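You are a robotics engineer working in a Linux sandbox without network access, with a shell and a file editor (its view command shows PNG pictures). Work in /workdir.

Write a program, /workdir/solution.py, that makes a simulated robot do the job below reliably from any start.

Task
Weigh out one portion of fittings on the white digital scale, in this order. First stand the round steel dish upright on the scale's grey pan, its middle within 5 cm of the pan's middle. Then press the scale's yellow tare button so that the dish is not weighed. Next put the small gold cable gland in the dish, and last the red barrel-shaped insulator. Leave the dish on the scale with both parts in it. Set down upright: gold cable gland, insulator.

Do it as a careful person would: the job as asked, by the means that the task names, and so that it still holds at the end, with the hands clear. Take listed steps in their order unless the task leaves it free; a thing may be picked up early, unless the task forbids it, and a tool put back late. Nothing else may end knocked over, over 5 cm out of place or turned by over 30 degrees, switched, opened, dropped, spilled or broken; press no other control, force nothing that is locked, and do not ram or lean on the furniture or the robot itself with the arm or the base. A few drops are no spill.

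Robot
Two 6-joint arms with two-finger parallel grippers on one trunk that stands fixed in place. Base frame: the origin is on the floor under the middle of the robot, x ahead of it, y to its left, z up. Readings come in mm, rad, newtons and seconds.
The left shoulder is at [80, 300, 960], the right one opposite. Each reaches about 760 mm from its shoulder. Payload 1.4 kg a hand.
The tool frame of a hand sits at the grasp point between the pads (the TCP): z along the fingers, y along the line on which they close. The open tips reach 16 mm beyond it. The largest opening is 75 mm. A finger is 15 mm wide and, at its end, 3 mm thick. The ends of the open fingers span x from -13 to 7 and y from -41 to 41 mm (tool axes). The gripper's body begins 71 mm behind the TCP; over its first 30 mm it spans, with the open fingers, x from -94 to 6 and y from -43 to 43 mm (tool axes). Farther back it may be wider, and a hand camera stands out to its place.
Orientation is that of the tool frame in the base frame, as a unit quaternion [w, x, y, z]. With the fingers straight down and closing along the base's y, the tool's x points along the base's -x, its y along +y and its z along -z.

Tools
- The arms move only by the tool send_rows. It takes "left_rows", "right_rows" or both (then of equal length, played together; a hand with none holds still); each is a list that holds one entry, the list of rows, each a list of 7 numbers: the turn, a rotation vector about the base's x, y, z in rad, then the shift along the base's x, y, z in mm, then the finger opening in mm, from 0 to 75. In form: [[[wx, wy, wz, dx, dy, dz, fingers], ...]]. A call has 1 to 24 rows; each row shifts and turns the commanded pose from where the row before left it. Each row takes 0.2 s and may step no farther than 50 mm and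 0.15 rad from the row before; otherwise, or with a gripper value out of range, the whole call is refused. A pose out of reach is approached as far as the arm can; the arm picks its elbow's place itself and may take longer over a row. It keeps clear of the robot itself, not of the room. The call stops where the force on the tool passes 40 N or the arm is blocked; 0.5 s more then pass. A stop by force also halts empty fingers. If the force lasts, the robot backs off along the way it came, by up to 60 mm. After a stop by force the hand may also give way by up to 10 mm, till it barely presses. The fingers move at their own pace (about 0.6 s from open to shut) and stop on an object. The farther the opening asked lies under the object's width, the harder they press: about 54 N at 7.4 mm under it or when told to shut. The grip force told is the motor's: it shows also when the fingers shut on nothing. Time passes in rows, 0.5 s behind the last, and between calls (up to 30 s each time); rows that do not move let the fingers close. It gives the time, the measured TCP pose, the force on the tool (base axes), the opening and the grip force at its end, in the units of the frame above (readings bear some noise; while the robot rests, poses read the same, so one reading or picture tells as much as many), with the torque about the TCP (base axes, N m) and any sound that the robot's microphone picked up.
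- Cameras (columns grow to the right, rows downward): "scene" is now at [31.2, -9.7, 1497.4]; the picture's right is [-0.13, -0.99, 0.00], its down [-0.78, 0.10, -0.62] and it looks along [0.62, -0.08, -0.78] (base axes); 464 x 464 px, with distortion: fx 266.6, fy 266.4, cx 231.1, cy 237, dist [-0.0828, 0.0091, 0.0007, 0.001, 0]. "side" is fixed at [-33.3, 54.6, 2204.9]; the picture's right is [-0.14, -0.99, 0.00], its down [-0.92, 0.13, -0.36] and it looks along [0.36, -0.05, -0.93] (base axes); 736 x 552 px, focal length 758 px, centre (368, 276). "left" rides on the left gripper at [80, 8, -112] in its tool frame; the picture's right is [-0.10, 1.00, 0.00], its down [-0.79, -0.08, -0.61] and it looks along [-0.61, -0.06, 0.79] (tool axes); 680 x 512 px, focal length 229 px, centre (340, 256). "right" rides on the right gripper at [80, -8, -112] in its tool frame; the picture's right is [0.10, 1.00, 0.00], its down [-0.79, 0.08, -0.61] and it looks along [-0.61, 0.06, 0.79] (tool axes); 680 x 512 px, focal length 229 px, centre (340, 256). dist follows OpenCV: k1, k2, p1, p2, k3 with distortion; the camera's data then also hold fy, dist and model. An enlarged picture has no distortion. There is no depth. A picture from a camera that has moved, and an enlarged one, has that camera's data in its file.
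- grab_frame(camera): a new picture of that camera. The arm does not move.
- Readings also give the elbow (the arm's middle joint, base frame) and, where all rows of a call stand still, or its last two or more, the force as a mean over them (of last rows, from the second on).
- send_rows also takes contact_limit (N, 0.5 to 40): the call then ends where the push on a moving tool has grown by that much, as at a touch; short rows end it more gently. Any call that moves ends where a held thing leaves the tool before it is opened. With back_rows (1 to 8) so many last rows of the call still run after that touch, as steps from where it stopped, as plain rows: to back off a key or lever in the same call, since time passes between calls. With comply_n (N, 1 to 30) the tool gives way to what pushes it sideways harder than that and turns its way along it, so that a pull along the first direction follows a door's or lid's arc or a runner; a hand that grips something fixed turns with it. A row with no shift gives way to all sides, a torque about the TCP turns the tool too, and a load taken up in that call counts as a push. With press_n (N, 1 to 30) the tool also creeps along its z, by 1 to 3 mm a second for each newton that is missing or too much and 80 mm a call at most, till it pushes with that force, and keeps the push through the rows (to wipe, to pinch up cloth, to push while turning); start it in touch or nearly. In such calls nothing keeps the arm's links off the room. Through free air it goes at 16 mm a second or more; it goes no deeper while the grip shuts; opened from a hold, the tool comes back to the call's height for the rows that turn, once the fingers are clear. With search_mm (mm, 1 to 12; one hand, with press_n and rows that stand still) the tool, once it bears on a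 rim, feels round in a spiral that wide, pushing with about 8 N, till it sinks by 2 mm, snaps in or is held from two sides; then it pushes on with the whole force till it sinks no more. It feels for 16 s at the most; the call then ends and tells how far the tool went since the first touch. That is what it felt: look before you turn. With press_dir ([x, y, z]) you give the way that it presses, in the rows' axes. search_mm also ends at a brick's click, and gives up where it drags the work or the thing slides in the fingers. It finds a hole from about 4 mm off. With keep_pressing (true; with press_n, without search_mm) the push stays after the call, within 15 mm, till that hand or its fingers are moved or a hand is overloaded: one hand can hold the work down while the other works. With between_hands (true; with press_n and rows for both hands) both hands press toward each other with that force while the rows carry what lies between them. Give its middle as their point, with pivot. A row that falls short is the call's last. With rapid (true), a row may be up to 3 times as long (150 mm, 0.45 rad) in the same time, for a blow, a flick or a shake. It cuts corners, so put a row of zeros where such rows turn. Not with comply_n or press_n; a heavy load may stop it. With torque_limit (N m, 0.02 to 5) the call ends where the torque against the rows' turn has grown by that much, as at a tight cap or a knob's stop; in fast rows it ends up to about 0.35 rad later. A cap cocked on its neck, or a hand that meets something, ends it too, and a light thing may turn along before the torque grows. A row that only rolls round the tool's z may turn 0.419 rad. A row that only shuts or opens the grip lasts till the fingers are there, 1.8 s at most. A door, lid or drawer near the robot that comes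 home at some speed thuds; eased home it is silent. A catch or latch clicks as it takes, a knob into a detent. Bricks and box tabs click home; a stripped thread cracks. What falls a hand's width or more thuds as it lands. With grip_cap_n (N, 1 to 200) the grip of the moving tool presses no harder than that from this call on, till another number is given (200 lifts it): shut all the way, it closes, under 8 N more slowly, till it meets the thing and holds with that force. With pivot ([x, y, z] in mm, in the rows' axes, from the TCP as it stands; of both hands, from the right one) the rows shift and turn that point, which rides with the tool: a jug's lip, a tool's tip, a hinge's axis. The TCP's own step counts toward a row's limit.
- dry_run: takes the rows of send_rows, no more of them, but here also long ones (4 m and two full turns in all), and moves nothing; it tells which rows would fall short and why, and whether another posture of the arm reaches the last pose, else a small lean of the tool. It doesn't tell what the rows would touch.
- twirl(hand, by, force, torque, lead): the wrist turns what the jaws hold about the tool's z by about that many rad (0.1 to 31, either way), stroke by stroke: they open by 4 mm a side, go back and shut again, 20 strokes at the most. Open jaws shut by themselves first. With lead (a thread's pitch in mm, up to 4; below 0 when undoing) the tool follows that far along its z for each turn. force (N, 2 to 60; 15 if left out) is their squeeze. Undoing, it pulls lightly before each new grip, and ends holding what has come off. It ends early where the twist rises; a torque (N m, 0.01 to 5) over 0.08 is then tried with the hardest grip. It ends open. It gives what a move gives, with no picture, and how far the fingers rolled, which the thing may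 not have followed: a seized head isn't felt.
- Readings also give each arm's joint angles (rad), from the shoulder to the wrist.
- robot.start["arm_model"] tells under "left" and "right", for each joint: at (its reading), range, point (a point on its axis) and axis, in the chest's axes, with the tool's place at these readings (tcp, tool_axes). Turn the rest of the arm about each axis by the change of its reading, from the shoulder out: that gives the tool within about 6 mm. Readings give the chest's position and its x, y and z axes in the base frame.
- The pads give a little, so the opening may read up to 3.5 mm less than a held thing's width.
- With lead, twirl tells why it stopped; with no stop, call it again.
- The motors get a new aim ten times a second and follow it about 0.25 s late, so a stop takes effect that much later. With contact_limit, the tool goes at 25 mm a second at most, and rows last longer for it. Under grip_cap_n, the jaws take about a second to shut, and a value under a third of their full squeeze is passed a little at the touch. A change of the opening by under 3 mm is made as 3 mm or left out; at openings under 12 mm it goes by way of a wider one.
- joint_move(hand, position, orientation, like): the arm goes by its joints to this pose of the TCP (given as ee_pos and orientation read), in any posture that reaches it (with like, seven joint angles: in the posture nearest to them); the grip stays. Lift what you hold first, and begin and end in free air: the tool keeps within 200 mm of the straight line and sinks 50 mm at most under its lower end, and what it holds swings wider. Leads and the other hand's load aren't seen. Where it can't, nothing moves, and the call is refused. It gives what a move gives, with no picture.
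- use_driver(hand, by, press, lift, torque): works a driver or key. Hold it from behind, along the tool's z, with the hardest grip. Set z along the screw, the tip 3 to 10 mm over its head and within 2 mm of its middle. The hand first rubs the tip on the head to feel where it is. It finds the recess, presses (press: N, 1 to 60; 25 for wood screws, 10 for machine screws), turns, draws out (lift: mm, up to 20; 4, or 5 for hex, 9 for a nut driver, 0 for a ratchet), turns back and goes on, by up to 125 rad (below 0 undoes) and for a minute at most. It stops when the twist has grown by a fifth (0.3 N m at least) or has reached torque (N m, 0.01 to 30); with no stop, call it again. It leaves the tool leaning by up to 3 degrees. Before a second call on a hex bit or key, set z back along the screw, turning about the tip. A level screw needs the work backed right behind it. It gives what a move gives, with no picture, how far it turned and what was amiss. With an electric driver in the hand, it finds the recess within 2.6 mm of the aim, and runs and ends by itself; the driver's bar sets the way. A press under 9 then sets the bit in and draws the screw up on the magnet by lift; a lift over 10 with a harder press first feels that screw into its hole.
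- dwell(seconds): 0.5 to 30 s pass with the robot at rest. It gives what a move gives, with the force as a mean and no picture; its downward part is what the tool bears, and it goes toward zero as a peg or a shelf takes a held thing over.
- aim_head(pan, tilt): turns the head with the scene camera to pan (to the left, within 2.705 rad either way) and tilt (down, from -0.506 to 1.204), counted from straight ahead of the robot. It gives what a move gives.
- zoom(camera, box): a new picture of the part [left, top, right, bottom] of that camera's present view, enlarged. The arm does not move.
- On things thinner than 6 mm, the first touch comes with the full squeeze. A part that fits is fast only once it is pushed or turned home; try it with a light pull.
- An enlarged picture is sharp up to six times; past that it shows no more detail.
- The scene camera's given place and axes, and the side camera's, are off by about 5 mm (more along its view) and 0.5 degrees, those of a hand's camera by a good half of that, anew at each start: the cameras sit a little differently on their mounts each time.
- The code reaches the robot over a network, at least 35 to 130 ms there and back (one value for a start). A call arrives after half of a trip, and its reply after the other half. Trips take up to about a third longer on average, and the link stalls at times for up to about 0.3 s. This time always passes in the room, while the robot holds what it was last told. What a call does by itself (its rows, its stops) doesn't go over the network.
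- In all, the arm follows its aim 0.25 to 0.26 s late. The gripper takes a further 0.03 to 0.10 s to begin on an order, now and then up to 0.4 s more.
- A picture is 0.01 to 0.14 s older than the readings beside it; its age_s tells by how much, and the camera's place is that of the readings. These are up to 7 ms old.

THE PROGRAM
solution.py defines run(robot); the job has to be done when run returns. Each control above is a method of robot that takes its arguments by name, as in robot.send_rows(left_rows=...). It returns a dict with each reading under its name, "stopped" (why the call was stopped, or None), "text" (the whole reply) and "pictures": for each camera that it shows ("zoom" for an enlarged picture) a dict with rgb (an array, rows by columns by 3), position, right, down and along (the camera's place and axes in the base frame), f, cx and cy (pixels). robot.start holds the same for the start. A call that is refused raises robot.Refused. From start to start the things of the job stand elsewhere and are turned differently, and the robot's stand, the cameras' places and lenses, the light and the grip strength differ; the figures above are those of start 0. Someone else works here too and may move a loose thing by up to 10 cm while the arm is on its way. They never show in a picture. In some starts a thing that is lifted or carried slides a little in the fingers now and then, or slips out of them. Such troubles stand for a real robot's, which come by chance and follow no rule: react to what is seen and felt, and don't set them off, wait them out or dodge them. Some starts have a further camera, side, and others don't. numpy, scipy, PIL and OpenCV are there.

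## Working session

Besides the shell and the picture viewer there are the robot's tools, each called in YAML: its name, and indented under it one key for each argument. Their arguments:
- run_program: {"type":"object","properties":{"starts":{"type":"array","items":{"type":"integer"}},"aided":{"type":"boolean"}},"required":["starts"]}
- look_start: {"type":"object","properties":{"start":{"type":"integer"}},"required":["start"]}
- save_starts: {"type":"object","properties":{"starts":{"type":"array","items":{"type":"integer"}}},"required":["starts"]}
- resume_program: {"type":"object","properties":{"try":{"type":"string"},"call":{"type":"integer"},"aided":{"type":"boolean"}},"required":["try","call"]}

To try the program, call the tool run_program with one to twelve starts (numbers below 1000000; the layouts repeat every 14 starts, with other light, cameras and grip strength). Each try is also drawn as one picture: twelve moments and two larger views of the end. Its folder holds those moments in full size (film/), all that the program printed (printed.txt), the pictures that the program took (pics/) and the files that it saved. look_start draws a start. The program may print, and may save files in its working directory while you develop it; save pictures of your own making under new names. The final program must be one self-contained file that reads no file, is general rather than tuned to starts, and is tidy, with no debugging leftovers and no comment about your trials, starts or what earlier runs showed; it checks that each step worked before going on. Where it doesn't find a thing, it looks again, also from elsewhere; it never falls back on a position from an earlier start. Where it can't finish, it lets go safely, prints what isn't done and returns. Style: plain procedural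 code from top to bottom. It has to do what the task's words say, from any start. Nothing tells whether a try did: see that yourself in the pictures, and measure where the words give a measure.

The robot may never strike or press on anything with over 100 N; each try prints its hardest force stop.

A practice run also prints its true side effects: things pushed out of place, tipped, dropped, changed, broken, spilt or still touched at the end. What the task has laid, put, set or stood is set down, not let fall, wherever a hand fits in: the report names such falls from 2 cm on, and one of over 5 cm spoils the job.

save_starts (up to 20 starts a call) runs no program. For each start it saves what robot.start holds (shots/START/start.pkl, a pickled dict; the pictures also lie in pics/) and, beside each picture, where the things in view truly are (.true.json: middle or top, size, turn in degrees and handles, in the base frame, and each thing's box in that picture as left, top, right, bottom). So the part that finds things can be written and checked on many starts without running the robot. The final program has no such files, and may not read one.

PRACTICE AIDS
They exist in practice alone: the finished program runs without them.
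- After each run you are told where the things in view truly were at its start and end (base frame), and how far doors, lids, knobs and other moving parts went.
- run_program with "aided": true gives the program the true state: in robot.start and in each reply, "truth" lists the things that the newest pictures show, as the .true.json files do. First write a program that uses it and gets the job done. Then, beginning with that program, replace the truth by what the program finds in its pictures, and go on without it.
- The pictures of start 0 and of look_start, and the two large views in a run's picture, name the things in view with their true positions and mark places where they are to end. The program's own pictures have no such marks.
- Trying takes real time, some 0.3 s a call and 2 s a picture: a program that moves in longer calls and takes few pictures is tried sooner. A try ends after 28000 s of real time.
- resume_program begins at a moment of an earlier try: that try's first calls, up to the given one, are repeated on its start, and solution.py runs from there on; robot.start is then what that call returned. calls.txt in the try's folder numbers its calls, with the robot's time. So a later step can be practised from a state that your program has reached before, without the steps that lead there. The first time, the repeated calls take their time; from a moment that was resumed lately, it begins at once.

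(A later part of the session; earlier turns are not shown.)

View /workdir/dev/m1.png

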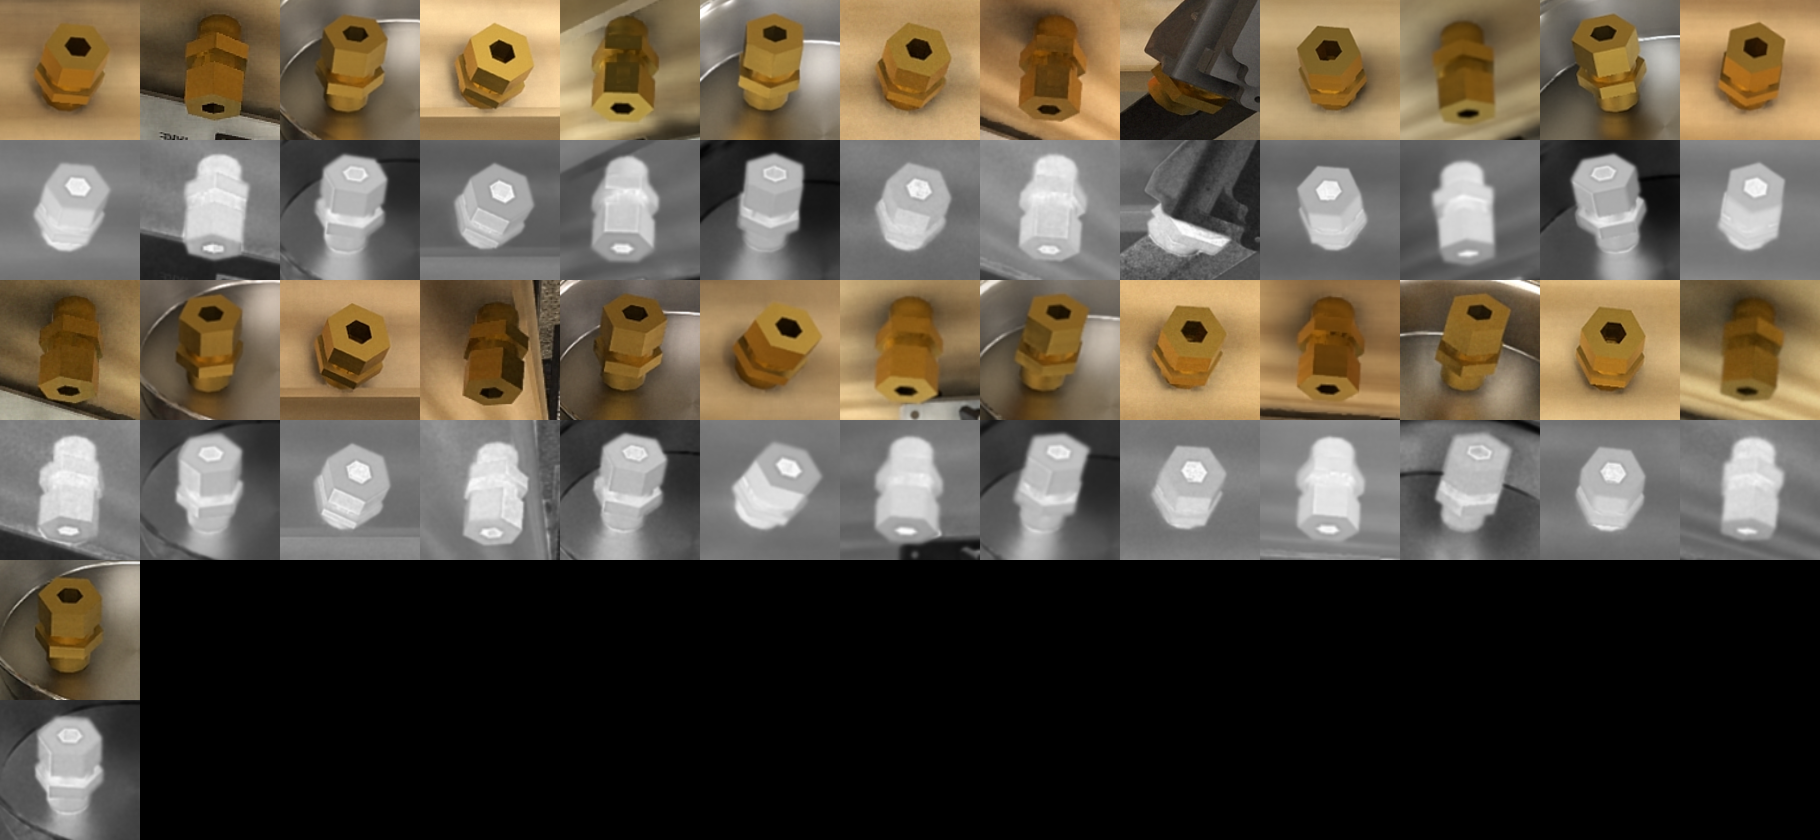

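```bash
cd /workdir && ls && wc -l src/*.py dev/*.py && cat src/10_head.py src/20_motion.py
```

```text
dev
pics
runs
shots
solution.py
src
start0
  180 src/10_head.py
  104 src/20_motion.py
  178 src/30_plan.py
  313 src/40_camera.py
   20 src/50_stub.py
  132 src/60_steps.py
   43 dev/ba.py
   12 dev/base.py
   20 dev/cam.py
   29 dev/colour.py
   32 dev/errfit.py
   71 dev/harness.py
   11 dev/inhand.py
   20 dev/kin.py
   12 dev/mont.py
   99 dev/panel.py
   30 dev/runpics.py
   13 dev/stiff.py
   11 dev/summ.py
   31 dev/testplan.py
   31 dev/tips.py
 1392 total
"""Weigh out one portion of fittings: dish on the scale, tare, then gland and insulator into the dish.

The scale's front panel is the landmark for everything. The head camera places the things
relative to it, and each hand camera uses it to learn where its hand truly is.
Lengths are in mm. A pose is a pair (position, rotation matrix) in the base frame.
"""
import cv2
import numpy as np
from scipy import ndimage
from scipy.optimize import least_squares
from scipy.spatial import cKDTree
from scipy.spatial.transform import Rotation

UP = np.array([0.0, 0.0, 1.0])
SIDE = {"left": 1, "right": -1}
COUNTER_Z = 860.0

# The arm: the place of its upright axis, its links, and its wrist's middle in tool axes.
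ARM_X, ARM_Y, SHOULDER_Z, SHOULDER_OUT = 60.0, 300.0, 960.0, 20.0
UPPER_ARM, FOREARM, FOREARM_KINK, WRIST_LINK = 264.0, 252.2, 0.240, 74.0
WRIST = np.array([-44.0, 0.0, -166.3])
FINGERTIPS = np.array([[6.0, -38.8, 16.0], [6.0, 38.8, 16.0]])
PRESS_POINT = np.array([-4.0, 0.0, 16.0])
OPEN = 75.0
JOINT_STIFFNESS = np.array([80.0, 80.0, 80.0, 10.0, 10.0, 10.0]) * 1000

# The scale, from the point of the counter under the middle of its front: x inward, y left, z up.
PAN = np.array([160.0, 0.0, 97.0])
BUTTON = np.array([-11.0, -25.0, 54.0])
BUTTON_BLOB = np.array([-6.4, -25.0, 54.0])
SCREWS = np.array([[-0.5, y, z] for y in (138.0, -138.0) for z in (19.9, 71.4)])
FRAME_X, FRAME_Y, FRAME_Z = -1.9, (3.0, 138.0), (28.5, 62.5)
SCALE_BOXES = [((0, -150, 0), (300, 150, 82)), ((45, -125, 0), (275, 125, 97)),
               ((-22, -115, 10), (0, -80, 46)), ((-11, -37, 42), (0, -13, 66))]

# The dish, and the parts as stacks of (radius, bottom, top).
RIM_RADIUS, RIM_Z, FLOOR_RADIUS, FLOOR_Z, WALL_FLARE = 73.5, 42.0, 60.0, 14.0, np.radians(20)
PARTS = {
    "gland": {"stack": [(10, 0, 8), (13.2, 8, 14), (12.5, 14, 35)], "radius": 14.0, "height": 35.0,
              "width": (20.0, 29.0), "hold": 25.0, "spread": 32.0},
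    "insulator": {"stack": [(18, 0, 7), (19.9, 7, 29), (18, 29, 40)], "radius": 21.0, "height": 40.0,
                  "width": (32.0, 43.0), "hold": 25.0, "spread": 26.0},
}
WEIGHTS = {"dish": 3.2, "gland": 0.8, "insulator": 1.0}
WIDTHS = {"dish": (1.0, 8.0), "gland": (17.0, 30.0), "insulator": (30.0, 44.0)}
NO_LOAD = np.zeros(3), np.zeros(3)
TRANSIT_Z = COUNTER_Z + 192


class Trouble(Exception):
    """A step did not go as planned."""


# ---------------------------------------------------------------- geometry

def turn(vector):
    return Rotation.from_rotvec(vector).as_matrix()


def turn_between(start, end):
    return Rotation.from_matrix(end @ start.T).as_rotvec()


def yaw(angle):
    return turn(np.multiply.outer(angle, UP))


def level(angle):
    """Level unit vector(s) at this azimuth."""
    return np.stack([np.cos(angle), np.sin(angle), np.zeros_like(angle)], -1)


def leaning(heading, tilt):
    """Tool rotation(s) with the fingers closing level and leaning by tilt from straight down."""
    return yaw(heading) @ turn(np.multiply.outer(np.pi - tilt, [0.0, 1.0, 0.0]))


def grid(*axes):
    return [a.ravel() for a in np.meshgrid(*axes, indexing="ij")]


def on_scale(scale, points):
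    return scale[0] + np.asarray(points, float) @ scale[1].T


# ---------------------------------------------------------------- the arm and its errors

def arm_base(hand):
    return np.array([ARM_X, SIDE[hand] * ARM_Y, SHOULDER_Z])


def azimuth(hand, point):
    offset = point - arm_base(hand)
    return np.arctan2(offset[..., 1], offset[..., 0])


def posture(hand, position, rotation):
    """Joint angles for the pose(s), and by how many rad the tightest joint is within its range."""
    wrist = position + rotation @ WRIST - arm_base(hand)
    swing = np.arctan2(wrist[..., 1], wrist[..., 0])
    local = yaw(-swing) @ rotation
    pitch = np.arctan2(local[..., 0, 2], local[..., 2, 2]) % (2 * np.pi)
    sideways = -np.arcsin(np.clip(local[..., 1, 2], -1, 1))
    roll = np.arctan2(local[..., 1, 0], local[..., 1, 1])
    out = np.hypot(wrist[..., 0], wrist[..., 1]) - SHOULDER_OUT - WRIST_LINK * np.sin(pitch)
    high = wrist[..., 2] - WRIST_LINK * np.cos(pitch)
    bend = np.arccos(np.clip((out ** 2 + high ** 2 - UPPER_ARM ** 2 - FOREARM ** 2)
                             / (2 * UPPER_ARM * FOREARM), -1, 1))
    shoulder = np.arctan2(out, high) - np.arctan2(FOREARM * np.sin(bend), UPPER_ARM + FOREARM * np.cos(bend))
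    nod = pitch - shoulder - bend - FOREARM_KINK
    room = np.min([1.6 - abs(swing), shoulder + 0.9, 1.9 - shoulder, bend - 0.27, 2.7 - bend,
                   1.45 - abs(nod), 1.35 - abs(sideways), 1.95 - abs(roll)], 0)
    return np.stack([swing, shoulder, bend, nod, sideways, roll], -1), room


def pose_from(hand, angles):
    swing, shoulder, bend, nod, sideways, roll = angles
    pitches = np.cumsum([shoulder, bend, FOREARM_KINK + nod])
    links = np.array([UPPER_ARM, FOREARM, WRIST_LINK])
    wrist = arm_base(hand) + (SHOULDER_OUT + links @ np.sin(pitches)) * level(swing) + links @ np.cos(pitches) * UP
    rotation = yaw(swing) @ turn([0, pitches[2], 0]) @ turn([sideways, 0, 0]) @ yaw(roll)
    return wrist - rotation @ WRIST, rotation


def error_basis(hand, position, rotation):
    """The tool's turn and shift (rows) per joint offset, base shift and tool error (columns)."""
    (swing, shoulder, bend, nod, _, _), _ = posture(hand, position, rotation)
    ahead, across = level(swing), level(swing + np.pi / 2)
    pitch = shoulder + bend + FOREARM_KINK + nod
    top = arm_base(hand) + SHOULDER_OUT * ahead
    elbow = top + UPPER_ARM * (np.sin(shoulder) * ahead + np.cos(shoulder) * UP)
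    wrist = position + rotation @ WRIST
    joints = [(arm_base(hand), UP), (top, across), (elbow, across),
              (wrist - WRIST_LINK * (np.sin(pitch) * ahead + np.cos(pitch) * UP), across),
              (wrist, np.cos(pitch) * ahead - np.sin(pitch) * UP), (wrist, rotation[:, 2])]
    columns = [np.r_[axis, np.cross(axis, position - point)] for point, axis in joints]
    columns += [np.r_[0, 0, 0, axis] for axis in np.r_[np.eye(3), rotation.T]]
    columns += [np.r_[axis, 0, 0, 0] for axis in rotation.T]
    return np.array(columns).T


def braced(hand, pose, force, point=(0, 0, 0)):
    """The command under which the soft joints hold this pose and exert a force at a point (in tool axes)."""
    torques = np.r_[np.cross(pose[1] @ point, force), force] @ error_basis(hand, *pose)[:, :6]
    return pose_from(hand, posture(hand, *pose)[0] + torques / JOINT_STIFFNESS)


ERROR_SPREAD = np.array([0.015, 0.012, 0.012, 0.03, 0.03, 0.03] + [7.0] * 3 + [2.0] * 3 + [0.012] * 3)
PLAY = np.array([0.003] * 3 + [0.9] * 3)


def hand_error(job, hand, position, rotation):
    """Turn about the TCP and shift from a pose as read to the true one, by the panel views so far."""
    weight, evidence = np.diag(ERROR_SPREAD ** -2), np.zeros(len(ERROR_SPREAD))
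    for basis, error, information in job["views"][hand]:
        weight = weight + basis.T @ information @ basis
        evidence = evidence + basis.T @ information @ error
    return error_basis(hand, position, rotation) @ np.linalg.solve(weight, evidence)


def read_pose(job, hand):
    w, x, y, z = job["now"][hand + "_orientation"]
    return np.array(job["now"][hand + "_ee_pos"], float), Rotation.from_quat([x, y, z, w]).as_matrix()


def true_pose(job, hand):
    position, rotation = read_pose(job, hand)
    error = hand_error(job, hand, position, rotation)
    return position + error[3:], turn(error[:3]) @ rotation


def as_read(job, hand, position, rotation):
    """What the readings show when the tool truly has this pose."""
    read = position, rotation
    for _ in range(3):
        error = hand_error(job, hand, *read)
        read = position - error[3:], turn(-error[:3]) @ rotation
    return read


# ---------------------------------------------------------------- moving

def within_reach(hand, position, rotation):
    """The pose, drawn in towards the arm's base as far as the arm's length demands."""
    inward = -level(azimuth(hand, position))
    tries = position + np.arange(0, 200, 1.0)[:, None] * inward
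    angles, _ = posture(hand, tries, rotation)
    return tries[np.argmax(angles[:, 2] > 0.27)], rotation


def route(hand, start, end, step):
    """Poses from start to end, swinging about the arm's base, with a soft start and stop."""
    base = arm_base(hand)
    swing = azimuth(hand, start[0]), azimuth(hand, end[0])
    points = [yaw(-a) @ (pose[0] - base) for a, pose in zip(swing, (start, end))]
    first, last = [yaw(-a) @ pose[1] for a, pose in zip(swing, (start, end))]
    twist = turn_between(first, last)
    length = np.linalg.norm(points[1] - points[0]) + abs(swing[1] - swing[0]) * max(points[0][0], points[1][0])
    angle = np.linalg.norm(twist) + abs(swing[1] - swing[0])
    count = int(np.ceil(1.5 * max(length / step, angle / min(0.12, step / 150), 0.1)))
    poses = []
    for t in np.arange(1, count + 1) / count:
        s = t * t * (3 - 2 * t)
        frame = yaw(swing[0] + s * (swing[1] - swing[0]))
        poses.append(within_reach(hand, base + frame @ (points[0] + s * (points[1] - points[0])),
                                  frame @ turn(s * twist) @ first))
    return poses


def play(job, hand, poses, **options):
    """Lead the commanded pose through these poses. Returns why the robot stopped early, or None."""
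    rows = []
    for position, rotation in poses:
        shift, twist = position - job["aim"][hand][0], turn_between(job["aim"][hand][1], rotation)
        count = int(np.ceil(max(np.linalg.norm(shift) / 48, np.linalg.norm(twist) / 0.14, 0.1)))
        rows += [[float(v) for v in np.r_[twist / count, shift / count, job["grip"][hand]]]] * count
        job["aim"][hand] = position, rotation
    for first in range(0, len(rows), 24):
        job["now"] = job["robot"].send_rows(**{hand + "_rows": [rows[first:first + 24]]}, **options)
        if job["now"]["stopped"]:
            job["aim"][hand] = read_pose(job, hand)
            return job["now"]["stopped"]
    return None


def travel(job, hand, *poses, step=35.0):
    """Go through true poses in free air."""
    path = [job["aim"][hand]]
    for pose in poses:
        target = within_reach(hand, *as_read(job, hand, *pose))
        path += route(hand, path[-1], braced(hand, target, *job["load"][hand]), step)
    stopped = play(job, hand, path[1:])
    if stopped:
        raise Trouble(f"the {hand} hand was stopped: {stopped}")


def nudge(job, hand, shift, twist=(0, 0, 0), step=10.0, **options):
    """Shift and turn the commanded pose along a straight line."""
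    position, rotation = job["aim"][hand]
    count = int(np.ceil(max(np.linalg.norm(shift) / step, np.linalg.norm(twist) / 0.06, 0.1)))
    shares = np.arange(1, count + 1) / count
    return play(job, hand, [(position + s * np.asarray(shift), turn(s * np.asarray(twist)) @ rotation)
                            for s in shares], **options)


def settle(job, hand, position, rotation, within=1.5):
    """Go straight to a near true pose and work off the lag of the soft joints."""
    target = as_read(job, hand, position, rotation)
    for _ in range(10):
        now = read_pose(job, hand)
        shift, twist = target[0] - now[0], turn_between(now[1], target[1])
        if np.linalg.norm(shift) < within and np.linalg.norm(twist) < 0.012:
            return
        if np.linalg.norm(job["aim"][hand][0] - braced(hand, now, *job["load"][hand])[0]) > 30:
            raise Trouble(f"the {hand} hand is held up")
        stopped = nudge(job, hand, shift, twist)
        if stopped:
            raise Trouble(f"the {hand} hand was stopped: {stopped}")


def set_grip(job, hand, opening, **options):
    job["grip"][hand] = opening
    play(job, hand, [job["aim"][hand]] * 4, **options)
    return job["now"][hand + "_finger_gap"]


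def rest_pose(hand, outward=0.45):
    heading = SIDE[hand] * outward
    return arm_base(hand) + 260 * level(heading) + 110 * UP, leaning(heading, np.radians(45))


def raised(hand, pose, height):
    return within_reach(hand, np.r_[pose[0][:2], height], pose[1])


def park(job, hand, outward=0.45):
    """Lift the hand and take it out of the head camera's way."""
    pose = true_pose(job, hand)
    rest = rest_pose(hand, outward)
    if np.linalg.norm(pose[0] - rest[0]) > 25:
        upright = pose[1][2, 2] < -0.9
        travel(job, hand, raised(hand, pose, max(pose[0][2], COUNTER_Z + (95 if upright else 190))), rest)
```

```bash
cd /workdir && cat src/30_plan.py src/40_camera.py
```

```text
# ---------------------------------------------------------------- planning

def finger_balls(opening):
    """Balls (x, y, z, radius) in tool axes that outline both fingers."""
    corners = np.array([[5, 1.5, 14.5, 1.5], [-4, 1.5, 14.5, 1.5], [-20, 3, -5, 3], [-52, 5, -35, 5],
                        [-92, 7, -56, 7], [0, 24, -56, 7], [3, 3.5, -10, 3.5], [5, 1.5, 14.5, 1.5],
                        [4, 3, -10, 3], [2, 5, -56, 5]])
    balls = np.concatenate([np.linspace(a, b, 2 + int(np.linalg.norm(a - b) / 9))[1:]
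                            for a, b in zip(corners, corners[1:])])
    balls[:, 1] += opening / 2
    return np.concatenate([balls, balls * [1, -1, 1, 1]])


def body_balls(hand):
    """Balls in tool axes that outline the gripper's body, its camera and the wrist."""
    balls = [[x, y, -82, 14] for x in (-80, -44, -8) for y in (-34, 0, 34)]
    balls += [[-44, 0, z, 36] for z in (-115, -150, -190, -230)]
    balls += [[x, SIDE[hand] * 8, -122, 7] for x in (10, 25, 40, 55, 70)]
    return np.array(balls + [[86, SIDE[hand] * 8, -119, 17]], float)


def box_distance(points, low, high):
    beyond = np.maximum(np.subtract(low, points), np.subtract(points, high))
    return np.linalg.norm(np.maximum(beyond, 0), axis=-1) + np.minimum(beyond.max(-1), 0)


def post_distance(aside, above):
    return np.hypot(np.maximum(aside, 0), np.maximum(above, 0)) + np.minimum(np.maximum(aside, above), 0)


def free_space(job, points, things):
    """Distance from points to the counter, the scale, other clutter and the given things."""
    local = (points - job["scale"][0]) @ job["scale"][1]
    distances = [local[..., 2], post_distance(points[..., 0] - 170, points[..., 2] - 900)]
    distances += [box_distance(local, *box) for box in SCALE_BOXES]
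    if job["clutter"] is not None:
        distances.append(post_distance(job["clutter"].query(points[..., :2])[0] - 3, local[..., 2] - 55))
    for name, foot in things.items():
        out, high = np.linalg.norm(points[..., :2] - foot[:2], axis=-1), points[..., 2] - foot[2]
        if name == "dish":
            wall = np.array([np.sin(WALL_FLARE), np.cos(WALL_FLARE)])
            from_rim = np.stack([out - RIM_RADIUS + 2, high - RIM_Z + 2], -1)
            distances.append(np.linalg.norm(from_rim - np.minimum(from_rim @ wall, 0)[..., None] * wall, axis=-1) - 2)
            distances.append(post_distance(out - FLOOR_RADIUS, high - FLOOR_Z))
        else:
            distances.append(post_distance(out - PARTS[name]["radius"], high - PARTS[name]["height"]))
    return np.min(distances, 0)


def clearance(job, positions, rotations, balls, things):
    points = positions[:, None] + np.einsum("nij,kj->nki", rotations, balls[:, :3])
    return (free_space(job, points, things) - balls[:, 3]).min(1)


def pose_cost(job, hand, positions, rotations, opening, things, taken=None, lift=15.0):
    """How awkward each pose is: near a joint's end or near something. Infinite where it will not do.

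    The fingers may touch the thing named by taken."""
    angles, room = posture(hand, positions, rotations)
    room = np.minimum(room, posture(hand, positions + lift * UP, rotations)[1] + 0.02)
    cost = np.full(len(room), np.inf)
    fine = room > 0.05
    if fine.any():
        others = {name: foot for name, foot in things.items() if name != taken}
        fingers = clearance(job, positions[fine], rotations[fine], finger_balls(opening), others)
        body = clearance(job, positions[fine], rotations[fine], body_balls(hand), things)
        cost[fine] = np.where((fingers > 3) & (body > 4),
                              6 * np.exp(-room[fine] / 0.15) + 12 * np.exp(-fingers / 4) + 10 * np.exp(-body / 7)
                              + 0.5 * angles[fine, 4] ** 2 + 0.1 * angles[fine, 5] ** 2, np.inf)
    return cost


def without(things, name):
    return {other: foot for other, foot in things.items() if other != name}


def rim_grasp(bearing, slant, flip):
    """Tool pose(s) from the dish's foot for a pinch on its wall, with the fingers slanting along the rim."""
    outward = level(bearing)
    up_wall = np.sin(WALL_FLARE) * outward + np.cos(WALL_FLARE) * UP
    closing = flip * (np.cos(WALL_FLARE) * outward - np.sin(WALL_FLARE) * UP)
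    rotation = np.stack([np.cross(closing, -up_wall), closing, -up_wall], -1) @ turn([0.0, -slant, 0.0])
    return (RIM_RADIUS - 3) * outward + RIM_Z * UP - 5 * up_wall, rotation, up_wall


def plan_dish(job, feet, penalties, hands=tuple(SIDE)):
    """The best way to take the dish and stand it at one of these feet, or None."""
    things = job["things"]
    bearings = np.radians(np.arange(0, 360, 7.5))
    which, bearing = grid(np.arange(len(feet)), bearings)
    best = None
    for hand in hands:
        for slant, flip in zip(*grid(np.radians(np.r_[0:45:9, 45:61:3]), [1, -1])):
            offset, rotation, up_wall = rim_grasp(bearings, slant, flip)
            take = pose_cost(job, hand, things["dish"] + offset, rotation, 30, things, "dish", 45)
            if not np.isfinite(take.min()):
                continue
            put_offset, put_rotation, put_wall = rim_grasp(bearing, slant, flip)
            put = penalties[which] + pose_cost(job, hand, feet[which] + put_offset, put_rotation, 20,
                                               without(things, "dish"))
            i, k = take.argmin(), put.argmin()
            cost = take[i] + put[k]
            if np.isfinite(cost) and (best is None or cost < best["cost"]):
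                best = {"cost": cost, "hand": hand, "offset": offset[i], "rotation": rotation[i],
                        "up_wall": up_wall[i], "foot": feet[which[k]], "swing": bearing[k] - bearings[i]}
    return best


def pan_spots(job):
    """Places for the dish on the pan. The middle is best, but the parts have to reach the dish too."""
    middle = on_scale(job["scale"], PAN)
    angle, distance = grid(np.radians(np.arange(0, 360, 20.0)), [12.0, 22.0, 29.0, 35.0])
    feet = np.r_[[middle], middle + distance[:, None] * level(angle)]
    reach = np.min([np.linalg.norm((feet - arm_base(hand))[:, :2], axis=1) for hand in SIDE], 0)
    off = np.linalg.norm(feet - middle, axis=1)
    return feet, (off / 25) ** 2 + 0.15 * np.maximum(reach - 610, 0)


def plan_part(job, name, feet, penalties, hands=tuple(SIDE)):
    """The best way to take an upright part and stand it at one of these feet, or None."""
    things, part = job["things"], PARTS[name]
    grasp = things[name] + part["hold"] * UP
    which, put_aside = grid(np.arange(len(feet)), np.radians(np.arange(-30, 31, 10.0)))
    spots = feet[which] + part["hold"] * UP
    tilts = np.radians(np.r_[0:36:6, 36:65:2])
    best = None
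    for hand in hands:
        headings = azimuth(hand, grasp) + np.radians(np.arange(-60, 61, 5.0))
        put_headings = azimuth(hand, spots) + put_aside
        puts = [penalties[which] + pose_cost(job, hand, spots, leaning(put_headings, tilt), 2 * part["radius"] + 8,
                                             without(things, name), lift=10) for tilt in tilts]
        for tilt, spare in zip(*grid(tilts, [24.0, 12.0])):
            opening = 2 * part["radius"] + spare
            take = pose_cost(job, hand, np.tile(grasp, (len(headings), 1)), leaning(headings, tilt), opening,
                             things, name, 60) + (24 - spare) / 6 + ((tilt - np.radians(42)) / 0.5) ** 2
            for put_tilt, put in zip(tilts, puts):
                mismatch = abs(np.degrees(put_tilt - tilt))
                cost = take.min() + put.min() + 1.5 * mismatch
                if mismatch < 6.5 and np.isfinite(cost) and (best is None or cost < best["cost"]):
                    k = put.argmin()
                    best = {"cost": cost, "hand": hand, "opening": opening, "foot": feet[which[k]],
                            "rotation": leaning(headings[take.argmin()], tilt),
                            "put_rotation": leaning(put_headings[k], put_tilt)}
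    return best


def dish_spots(job, name):
    """Places for a part on the dish's floor, apart from the other part or from where that will go."""
    things, part = job["things"], PARTS[name]
    floor = things["dish"] + FLOOR_Z * UP
    angle, share = grid(np.radians(np.arange(0, 360, 20.0)), [0.4, 0.75, 1.0])
    feet = np.r_[[floor], floor + part["spread"] * share[:, None] * level(angle)]
    other, = set(PARTS) - {name}
    if other in things and np.linalg.norm((things[other] - floor)[:2]) < RIM_RADIUS:
        rival = things[other]
    else:
        hand = min(SIDE, key=lambda h: np.linalg.norm(floor - arm_base(h)))
        rival = floor - PARTS[other]["spread"] * level(azimuth(hand, floor))
    gap = np.linalg.norm((feet - rival)[:, :2], axis=1) - part["radius"] - PARTS[other]["radius"]
    return feet, 12 * np.exp(-gap / 6) + np.linalg.norm(feet - floor, axis=1) / 50


def plan_press(job):
    """The best hand and rotation for pushing the button in with the shut fingertips, or None."""
    inward = job["scale"][1][:, 0]
    aside, tilt = grid(np.radians(np.arange(-20, 21, 5.0)), np.radians(np.arange(48, 69, 2.0)))
    rotations = leaning(np.arctan2(inward[1], inward[0]) + aside, tilt)
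    touch = on_scale(job["scale"], BUTTON) - rotations @ PRESS_POINT
    best = None
    for hand in SIDE:
        cost = np.max([pose_cost(job, hand, touch - back * inward, rotations, 0, job["things"], lift=60)
                       for back in (12, 22)], 0) + (aside / 0.3) ** 2 + ((tilt - np.radians(62)) / 0.25) ** 2
        if np.isfinite(cost.min()) and (best is None or cost.min() < best["cost"]):
            best = {"cost": cost.min(), "hand": hand, "rotation": rotations[cost.argmin()],
                    "position": touch[cost.argmin()]}
    return best


# ---------------------------------------------------------------- cameras

def camera_of(reply):
    picture, = reply["pictures"].values()
    u, _, v = np.linalg.svd(np.array([picture["right"], picture["down"], picture["along"]], float))
    return {"rgb": np.ascontiguousarray(picture["rgb"]), "position": np.array(picture["position"], float),
            "axes": u @ v, "f": np.array([picture["f"], picture.get("fy", picture["f"])]),
            "centre": np.array([picture["cx"], picture["cy"]]), "dist": picture.get("dist", np.zeros(5))}


def displaced(camera, error, about):
    rotation = turn(error[:3])
    return dict(camera, axes=camera["axes"] @ rotation.T,
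                position=about + rotation @ (camera["position"] - about) + error[3:6])


def project(camera, points):
    seen = (np.asarray(points, float) - camera["position"]) @ camera["axes"].T
    depth = np.maximum(seen[..., 2], 1.0)
    x, y = seen[..., 0] / depth, seen[..., 1] / depth
    if np.any(camera["dist"]):
        k1, k2, p1, p2, k3 = camera["dist"]
        r2 = x * x + y * y
        gain = 1 + r2 * (k1 + r2 * (k2 + r2 * k3))
        x, y = (x * gain + 2 * p1 * x * y + p2 * (r2 + 2 * x * x),
                y * gain + 2 * p2 * x * y + p1 * (r2 + 2 * y * y))
    return np.stack([x, y], -1) * camera["f"] + camera["centre"]


def at_height(camera, pixels, z):
    """Where the rays through pixels of an undistorted picture reach this height."""
    flat = (np.asarray(pixels, float) - camera["centre"]) / camera["f"]
    rays = np.concatenate([flat, np.ones_like(flat[..., :1])], -1) @ camera["axes"]
    return camera["position"] + rays * ((z - camera["position"][2]) / rays[..., 2])[..., None]


def in_view(camera, points):
    pixels = project(camera, points)
    return np.all((pixels > 1) & (pixels < np.array(camera["rgb"].shape[1::-1]) - 1), -1)


def sample(camera, points, image=None):
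    """The picture (or a map made from it) at the places where these points are seen."""
    image = camera["rgb"].astype(np.float32) if image is None else image
    pixels = project(camera, points) - 0.5
    where = [pixels[..., 1], pixels[..., 0]]
    if image.ndim == 2:
        return ndimage.map_coordinates(image, where, order=1, mode="nearest")
    return np.stack([ndimage.map_coordinates(image[..., k], where, order=1, mode="nearest")
                     for k in range(image.shape[2])], -1)


def pixel_size(camera, point):
    return (point - camera["position"]) @ camera["axes"][2] / camera["f"][0]


def blobs(mask, least):
    """Masks of the connected patches of at least so many pixels, largest first."""
    labels, _ = ndimage.label(mask)
    sizes = np.bincount(labels.ravel())[1:]
    return [labels == k + 1 for k in np.argsort(-sizes)[:8] if sizes[k] >= least]


def middle_of(mask):
    return np.array(ndimage.center_of_mass(mask))[::-1] + 0.5


def aim_head(job, point):
    eye = job["robot"].start["pictures"]["scene"]["position"]
    pan = np.arctan2(point[1], point[0])
    tilt = np.arctan2(eye[2] - point[2], np.hypot(point[0], point[1]))
    job["now"] = job["robot"].aim_head(pan=float(pan), tilt=float(np.clip(tilt, 0.6, 1.1)))
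    job["head"] = camera_of(job["robot"].grab_frame(camera="scene"))
    job["head_error"] = np.zeros(6)


def head_view(job, point, radius):
    """An enlarged picture from the head of what lies within radius of the point."""
    head = job["head"]
    size = np.array(head["rgb"].shape[1::-1])
    half = np.clip(radius / pixel_size(head, point), size.min() / 12, size.min() / 2)
    middle = np.clip(project(head, point), half, size - half)
    box = [int(round(v)) for v in np.r_[middle - half, middle + half]]
    camera = camera_of(job["robot"].zoom(camera="scene", box=box))
    return displaced(camera, job["head_error"], camera["position"])


# ---------------------------------------------------------------- the scale's panel

def yellowness(rgb):
    red, green, blue = np.moveaxis(rgb.astype(np.float32), -1, 0)
    return np.clip(((green - blue) / (red + 10) - 0.42) / 0.15, 0, 1) * (green > 0.62 * red)


def frame_points(across, upright):
    """Points on the display's black frame, each with the direction along it and across it."""
    marks = [((FRAME_X, y, z), (0, 1, 0), (0, 0, 1)) for z in FRAME_Z for y in np.linspace(10, 131, across)]
    marks += [((FRAME_X, y, z), (0, 0, 1), (0, 1, 0)) for y in FRAME_Y for z in np.linspace(36, 55, upright)]
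    return np.array(marks, float)


def match_panel(camera, button, rotations, distances):
    """Try scales turned thus, with the button at these shares of its distance. Returns the best score and scale."""
    size = pixel_size(camera, button)
    grey = camera["rgb"].astype(np.float32).mean(2)
    closed = cv2.morphologyEx(grey, cv2.MORPH_CLOSE, np.ones((int(5 / size) * 2 + 3,) * 2, np.uint8))
    lines = cv2.GaussianBlur(np.clip((closed - grey) / (closed + 20) / 0.35, 0, 1), (0, 0), 1.0 / size)
    marks = frame_points(16, 6)[:, 0] - BUTTON_BLOB
    buttons = camera["position"] + distances[:, None] * (button - camera["position"])
    scores = sample(camera, buttons[:, None, None] + np.einsum("nij,kj->nki", rotations, marks), lines).mean(-1)
    i, k = np.unravel_index(scores.argmax(), scores.shape)
    return scores[i, k], (buttons[i] - rotations[k] @ BUTTON_BLOB, rotations[k])


def measure_panel(camera, scale, reach):
    """Find the frame, the screws and the button near where they should be.

    Returns rows of (point on the scale, pixel, weighted direction in which the pixel counts)."""
    rows = []
    steps = np.arange(-reach - 4, reach + 4.01, 0.25)
    for point, along, across in frame_points(9, 3):
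        strip = point + np.arange(-4, 5)[:, None, None] * along + steps[:, None] * across
        shade = ndimage.gaussian_filter1d(sample(camera, on_scale(scale, strip)).mean((0, 2)), 3)
        beside = np.minimum(shade[:-32], shade[32:])
        depth = (beside - shade[16:-16]) / (beside + 20)
        k = depth.argmax()
        if depth[k] > 0.15 and 0 < k < len(depth) - 1:
            weights = np.maximum(0.6 * beside[k] + 0.4 * shade[k + 16] - shade[k:k + 33], 0)
            found = point + np.average(steps[k:k + 33], weights=weights) * across
            pixel, further = project(camera, on_scale(scale, [found, found + along]))
            line = (further - pixel) / np.linalg.norm(further - pixel)
            rows.append(np.r_[point, pixel, -line[1], line[0]])
    y, z = np.meshgrid(*[np.arange(-2 * reach - 8, 2 * reach + 8.01, 0.5)] * 2)
    patch = np.stack([0 * y, y, z], -1)
    spots = []
    for screw in SCREWS:
        shade = sample(camera, on_scale(scale, screw + patch))[..., 2]
        inner = cv2.GaussianBlur(shade, (0, 0), 2.5)
        ring = np.sort([np.roll(inner, (round(11 * np.sin(a)), round(11 * np.cos(a))), (0, 1))
                        for a in np.arange(12) * np.pi / 6], 0)[1]
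        depth = np.pad(((ring - inner) / (ring + 20))[16:-16, 16:-16], 16)
        k = np.unravel_index(depth.argmax(), depth.shape)
        if depth[k] > 0.12:
            weights = np.clip((ring[k] - shade) / (ring[k] - inner[k]) - 0.35, 0, 0.35)
            spots.append((screw, weights * (np.hypot(y - y[k], z - z[k]) < 4.6), 1.0, 1.5))
    weights = yellowness(sample(camera, on_scale(scale, BUTTON_BLOB + 1.6 * patch)))
    if 200 < weights.sum() * 0.64 < 650:
        spots.append((BUTTON_BLOB, weights, 1.6, 0.5))
    for point, weights, stretch, trust in spots:
        found = point + stretch * np.tensordot(weights, patch, 2) / weights.sum()
        pixel = project(camera, on_scale(scale, found))
        rows += [np.r_[point, pixel, trust, 0], np.r_[point, pixel, 0, trust]]
    return np.array(rows).reshape(-1, 7)


def fit_panel(view, start, spread, matched=None):
    """Adjust the numbers from which view makes (camera, scale) until the panel fits the picture.

    Returns the numbers and their information matrix, or None if the panel is not clearly seen."""
    camera, scale = view(start)
    size = pixel_size(camera, on_scale(scale, BUTTON))
    numbers = start
    if matched is not None:
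        marks = np.r_[frame_points(2, 2)[:, 0], [BUTTON_BLOB]]
        pixels = project(camera, on_scale(matched, marks))

        def rough(x):
            camera, scale = view(x)
            return np.r_[(project(camera, on_scale(scale, marks)) - pixels).ravel() * size, (x - start) / spread]
        numbers = least_squares(rough, start, x_scale=spread).x
    for reach, loss in ((4, "soft_l1"), (3, "cauchy"), (2, "cauchy")):
        rows = measure_panel(*view(numbers), reach)
        if len(rows) < 20:
            return None

        def fine(x):
            camera, scale = view(x)
            off = ((project(camera, on_scale(scale, rows[:, :3])) - rows[:, 3:5]) * rows[:, 5:]).sum(1)
            return np.r_[off * size / 0.3, (x - start) / spread]
        fit = least_squares(fine, numbers, x_scale=spread, loss=loss, f_scale=2.0)
        numbers = fit.x
    agree = abs(fit.fun[:len(rows)]) < 2.5
    if agree.sum() < max(20, 0.75 * len(rows)):
        return None
    slopes = fit.jac[:len(rows)][agree]
    return numbers, slopes.T @ slopes


def counter_tiles():
    return [np.array([540.0, y, COUNTER_Z]) for y in (0.0, -420.0, 420.0)]


def find_scale(job):
    """Find the scale from the head, and with it the error of the head camera's place."""
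    rotations = yaw(np.radians(np.arange(-50, 51, 1.0)))
    for tile in counter_tiles():
        camera = head_view(job, tile, 260)
        for patch in blobs(yellowness(camera["rgb"]) > 0.5, 25):
            button = at_height(camera, middle_of(patch), COUNTER_Z + BUTTON[2])
            score, scale = match_panel(camera, button, rotations, np.array([0.98, 1.0, 1.02]))
            if score < 0.4:
                continue
            close = head_view(job, on_scale(scale, [0, 0, 45]), 175)
            heading = np.arctan2(scale[1][1, 0], scale[1][0, 0])
            foot = button - scale[1] @ BUTTON_BLOB

            def view(x):
                return displaced(close, x[:6], close["position"]), (foot + [x[6], x[7], 0], yaw(heading + x[8]))
            fit = fit_panel(view, np.zeros(9), np.array([0.006] * 3 + [5.0] * 3 + [50.0, 50.0, 0.2]), scale)
            if fit is not None:
                job["head_error"] = fit[0][:6]
                camera, job["scale"] = view(fit[0])
                return camera
    return None


def display_ink(camera, scale):
    """The lettering on the display, as a picture of ink."""
    y, z = np.meshgrid(np.arange(133, 7, -1.0), np.arange(57, 33, -1.0))
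    shade = sample(camera, on_scale(scale, np.stack([0 * y + FRAME_X, y, z], -1))).mean(-1)
    paper = cv2.morphologyEx(shade, cv2.MORPH_CLOSE, np.ones((9, 9), np.uint8))
    return cv2.GaussianBlur((paper - shade) / (paper + 20), (0, 0), 1.0)


def shows_zero(job):
    """Whether the display reads as it did with the pan empty."""
    ink = display_ink(head_view(job, on_scale(job["scale"], [0, 0, 45]), 175), job["scale"])
    return cv2.matchTemplate(ink, job["zero"][1:-1, 2:-2], cv2.TM_CCOEFF_NORMED).max() > 0.85


# ---------------------------------------------------------------- where the hands truly are

def mount_error(shots):
    """How far a hand camera sits from its stated place, in tool axes, going by the open fingertips."""
    camera, (position, rotation) = shots[0]
    grey = np.max([shot["rgb"].mean(2) for shot, _ in shots], 0).astype(np.float32)
    tips = position + FINGERTIPS @ rotation.T
    pixels = []
    for u, v in project(camera, tips).round().astype(int):
        patch = cv2.resize(grey[v - 20:v + 26, u - 22:u + 22], None, fx=5, fy=5, interpolation=cv2.INTER_CUBIC)
        labels, _ = ndimage.label(patch < np.mean(np.percentile(patch, [4, 60])))
        rows, columns = np.nonzero(labels == np.bincount(labels[-1][labels[-1] > 0], minlength=1).argmax())
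        pixels.append([u - 22 + (columns[rows < rows.min() + 10].mean() + 0.5) / 5, v - 20 + rows.min() / 5])

    def misfit(shift):
        moved = dict(camera, position=camera["position"] + rotation @ shift)
        return np.r_[(project(moved, tips) - pixels).ravel() / 0.5, shift / 6]
    fit = least_squares(misfit, np.zeros(3))
    return fit.x if abs(fit.fun).max() < 3.5 else None


def learn_from_panel(job, hand, camera, pose):
    """Add what the panel in this picture tells of the hand's error. Returns the camera at its true place."""
    camera = dict(camera, position=camera["position"] + pose[1] @ job["mount"][hand])
    expected = hand_error(job, hand, *pose)
    guess = displaced(camera, expected, pose[0])
    button = on_scale(job["scale"], BUTTON_BLOB)
    known = len(job["views"][hand]) >= 2
    matched, best = None, 0.45
    if not known:
        aside, roll = grid(np.radians(np.arange(-9, 10, 3.0)), np.radians(np.arange(-10, 10.1, 0.5)))
        rotations = yaw(aside) @ turn(roll[:, None] * job["scale"][1][:, 0]) @ job["scale"][1]
        size = pixel_size(guess, button)
        for patch in blobs(yellowness(camera["rgb"]) > 0.5, 120 / size ** 2):
            off = (middle_of(patch) - project(guess, button)) * size
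            if np.linalg.norm(off) < 50:
                score, scale = match_panel(guess, button + off @ guess["axes"][:2], rotations,
                                           np.arange(0.88, 1.13, 0.015))
                if score > best:
                    matched, best = scale, score
    if matched is not None or known and in_view(guess, button):
        spread = np.array([0.02] * 3 + [4.0] * 3) if known else np.array([0.07] * 3 + [10.0] * 3)
        fit = fit_panel(lambda x: (displaced(camera, x, pose[0]), job["scale"]), expected, spread, matched)
        if fit is not None and abs((fit[0] - expected) / spread).max() < 2.5:
            doubt = np.linalg.inv(fit[1] + np.diag(1e-3 / spread ** 2)) + np.diag(PLAY ** 2)
            job["views"][hand].append((error_basis(hand, *pose), fit[0], np.linalg.inv(doubt)))
    return displaced(camera, hand_error(job, hand, *pose), pose[0])


def hand_shot(job, hand):
    job["now"] = job["robot"].dwell(seconds=0.5)
    return camera_of(job["robot"].grab_frame(camera=hand)), read_pose(job, hand)


def hand_view(job, hand):
    return learn_from_panel(job, hand, *hand_shot(job, hand))


def calibrate(job, hand):
    """Look at the panel from several poses until the hand's error and its camera's place are known."""
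    if len(job["views"][hand]) >= 3:
        return
    panel = on_scale(job["scale"], [0, 0, 0])
    facing = np.arctan2(job["scale"][1][1, 0], job["scale"][1][0, 0])
    job["grip"][hand] = OPEN
    shots = []
    for back, aside, height, swing, tilt, roll in ((125, 0, 165, 0, 42, 0), (95, 45, 150, -12, 52, 22),
                                                   (85, -45, 135, 10, 50, -18), (75, 0, 125, 0, 52, 0),
                                                   (110, 30, 145, 15, 46, 10), (110, -30, 155, -15, 46, -10)):
        heading = facing + np.clip(azimuth(hand, panel) - facing, -0.45, 0.45) + np.radians(swing)
        position = panel - back * level(heading) + aside * level(heading + np.pi / 2) + height * UP
        travel(job, hand, (position, leaning(heading, np.radians(tilt)) @ yaw(np.radians(roll))))
        shots.append(hand_shot(job, hand))
        mount = mount_error(shots) if len(shots) >= 3 else None
        if mount is not None:
            job["mount"][hand], job["views"][hand] = mount, []
            for shot in shots:
                learn_from_panel(job, hand, *shot)
            if len(job["views"][hand]) >= 3:
                return
    raise Trouble(f"the {hand} hand's camera does not make out the scale")
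```

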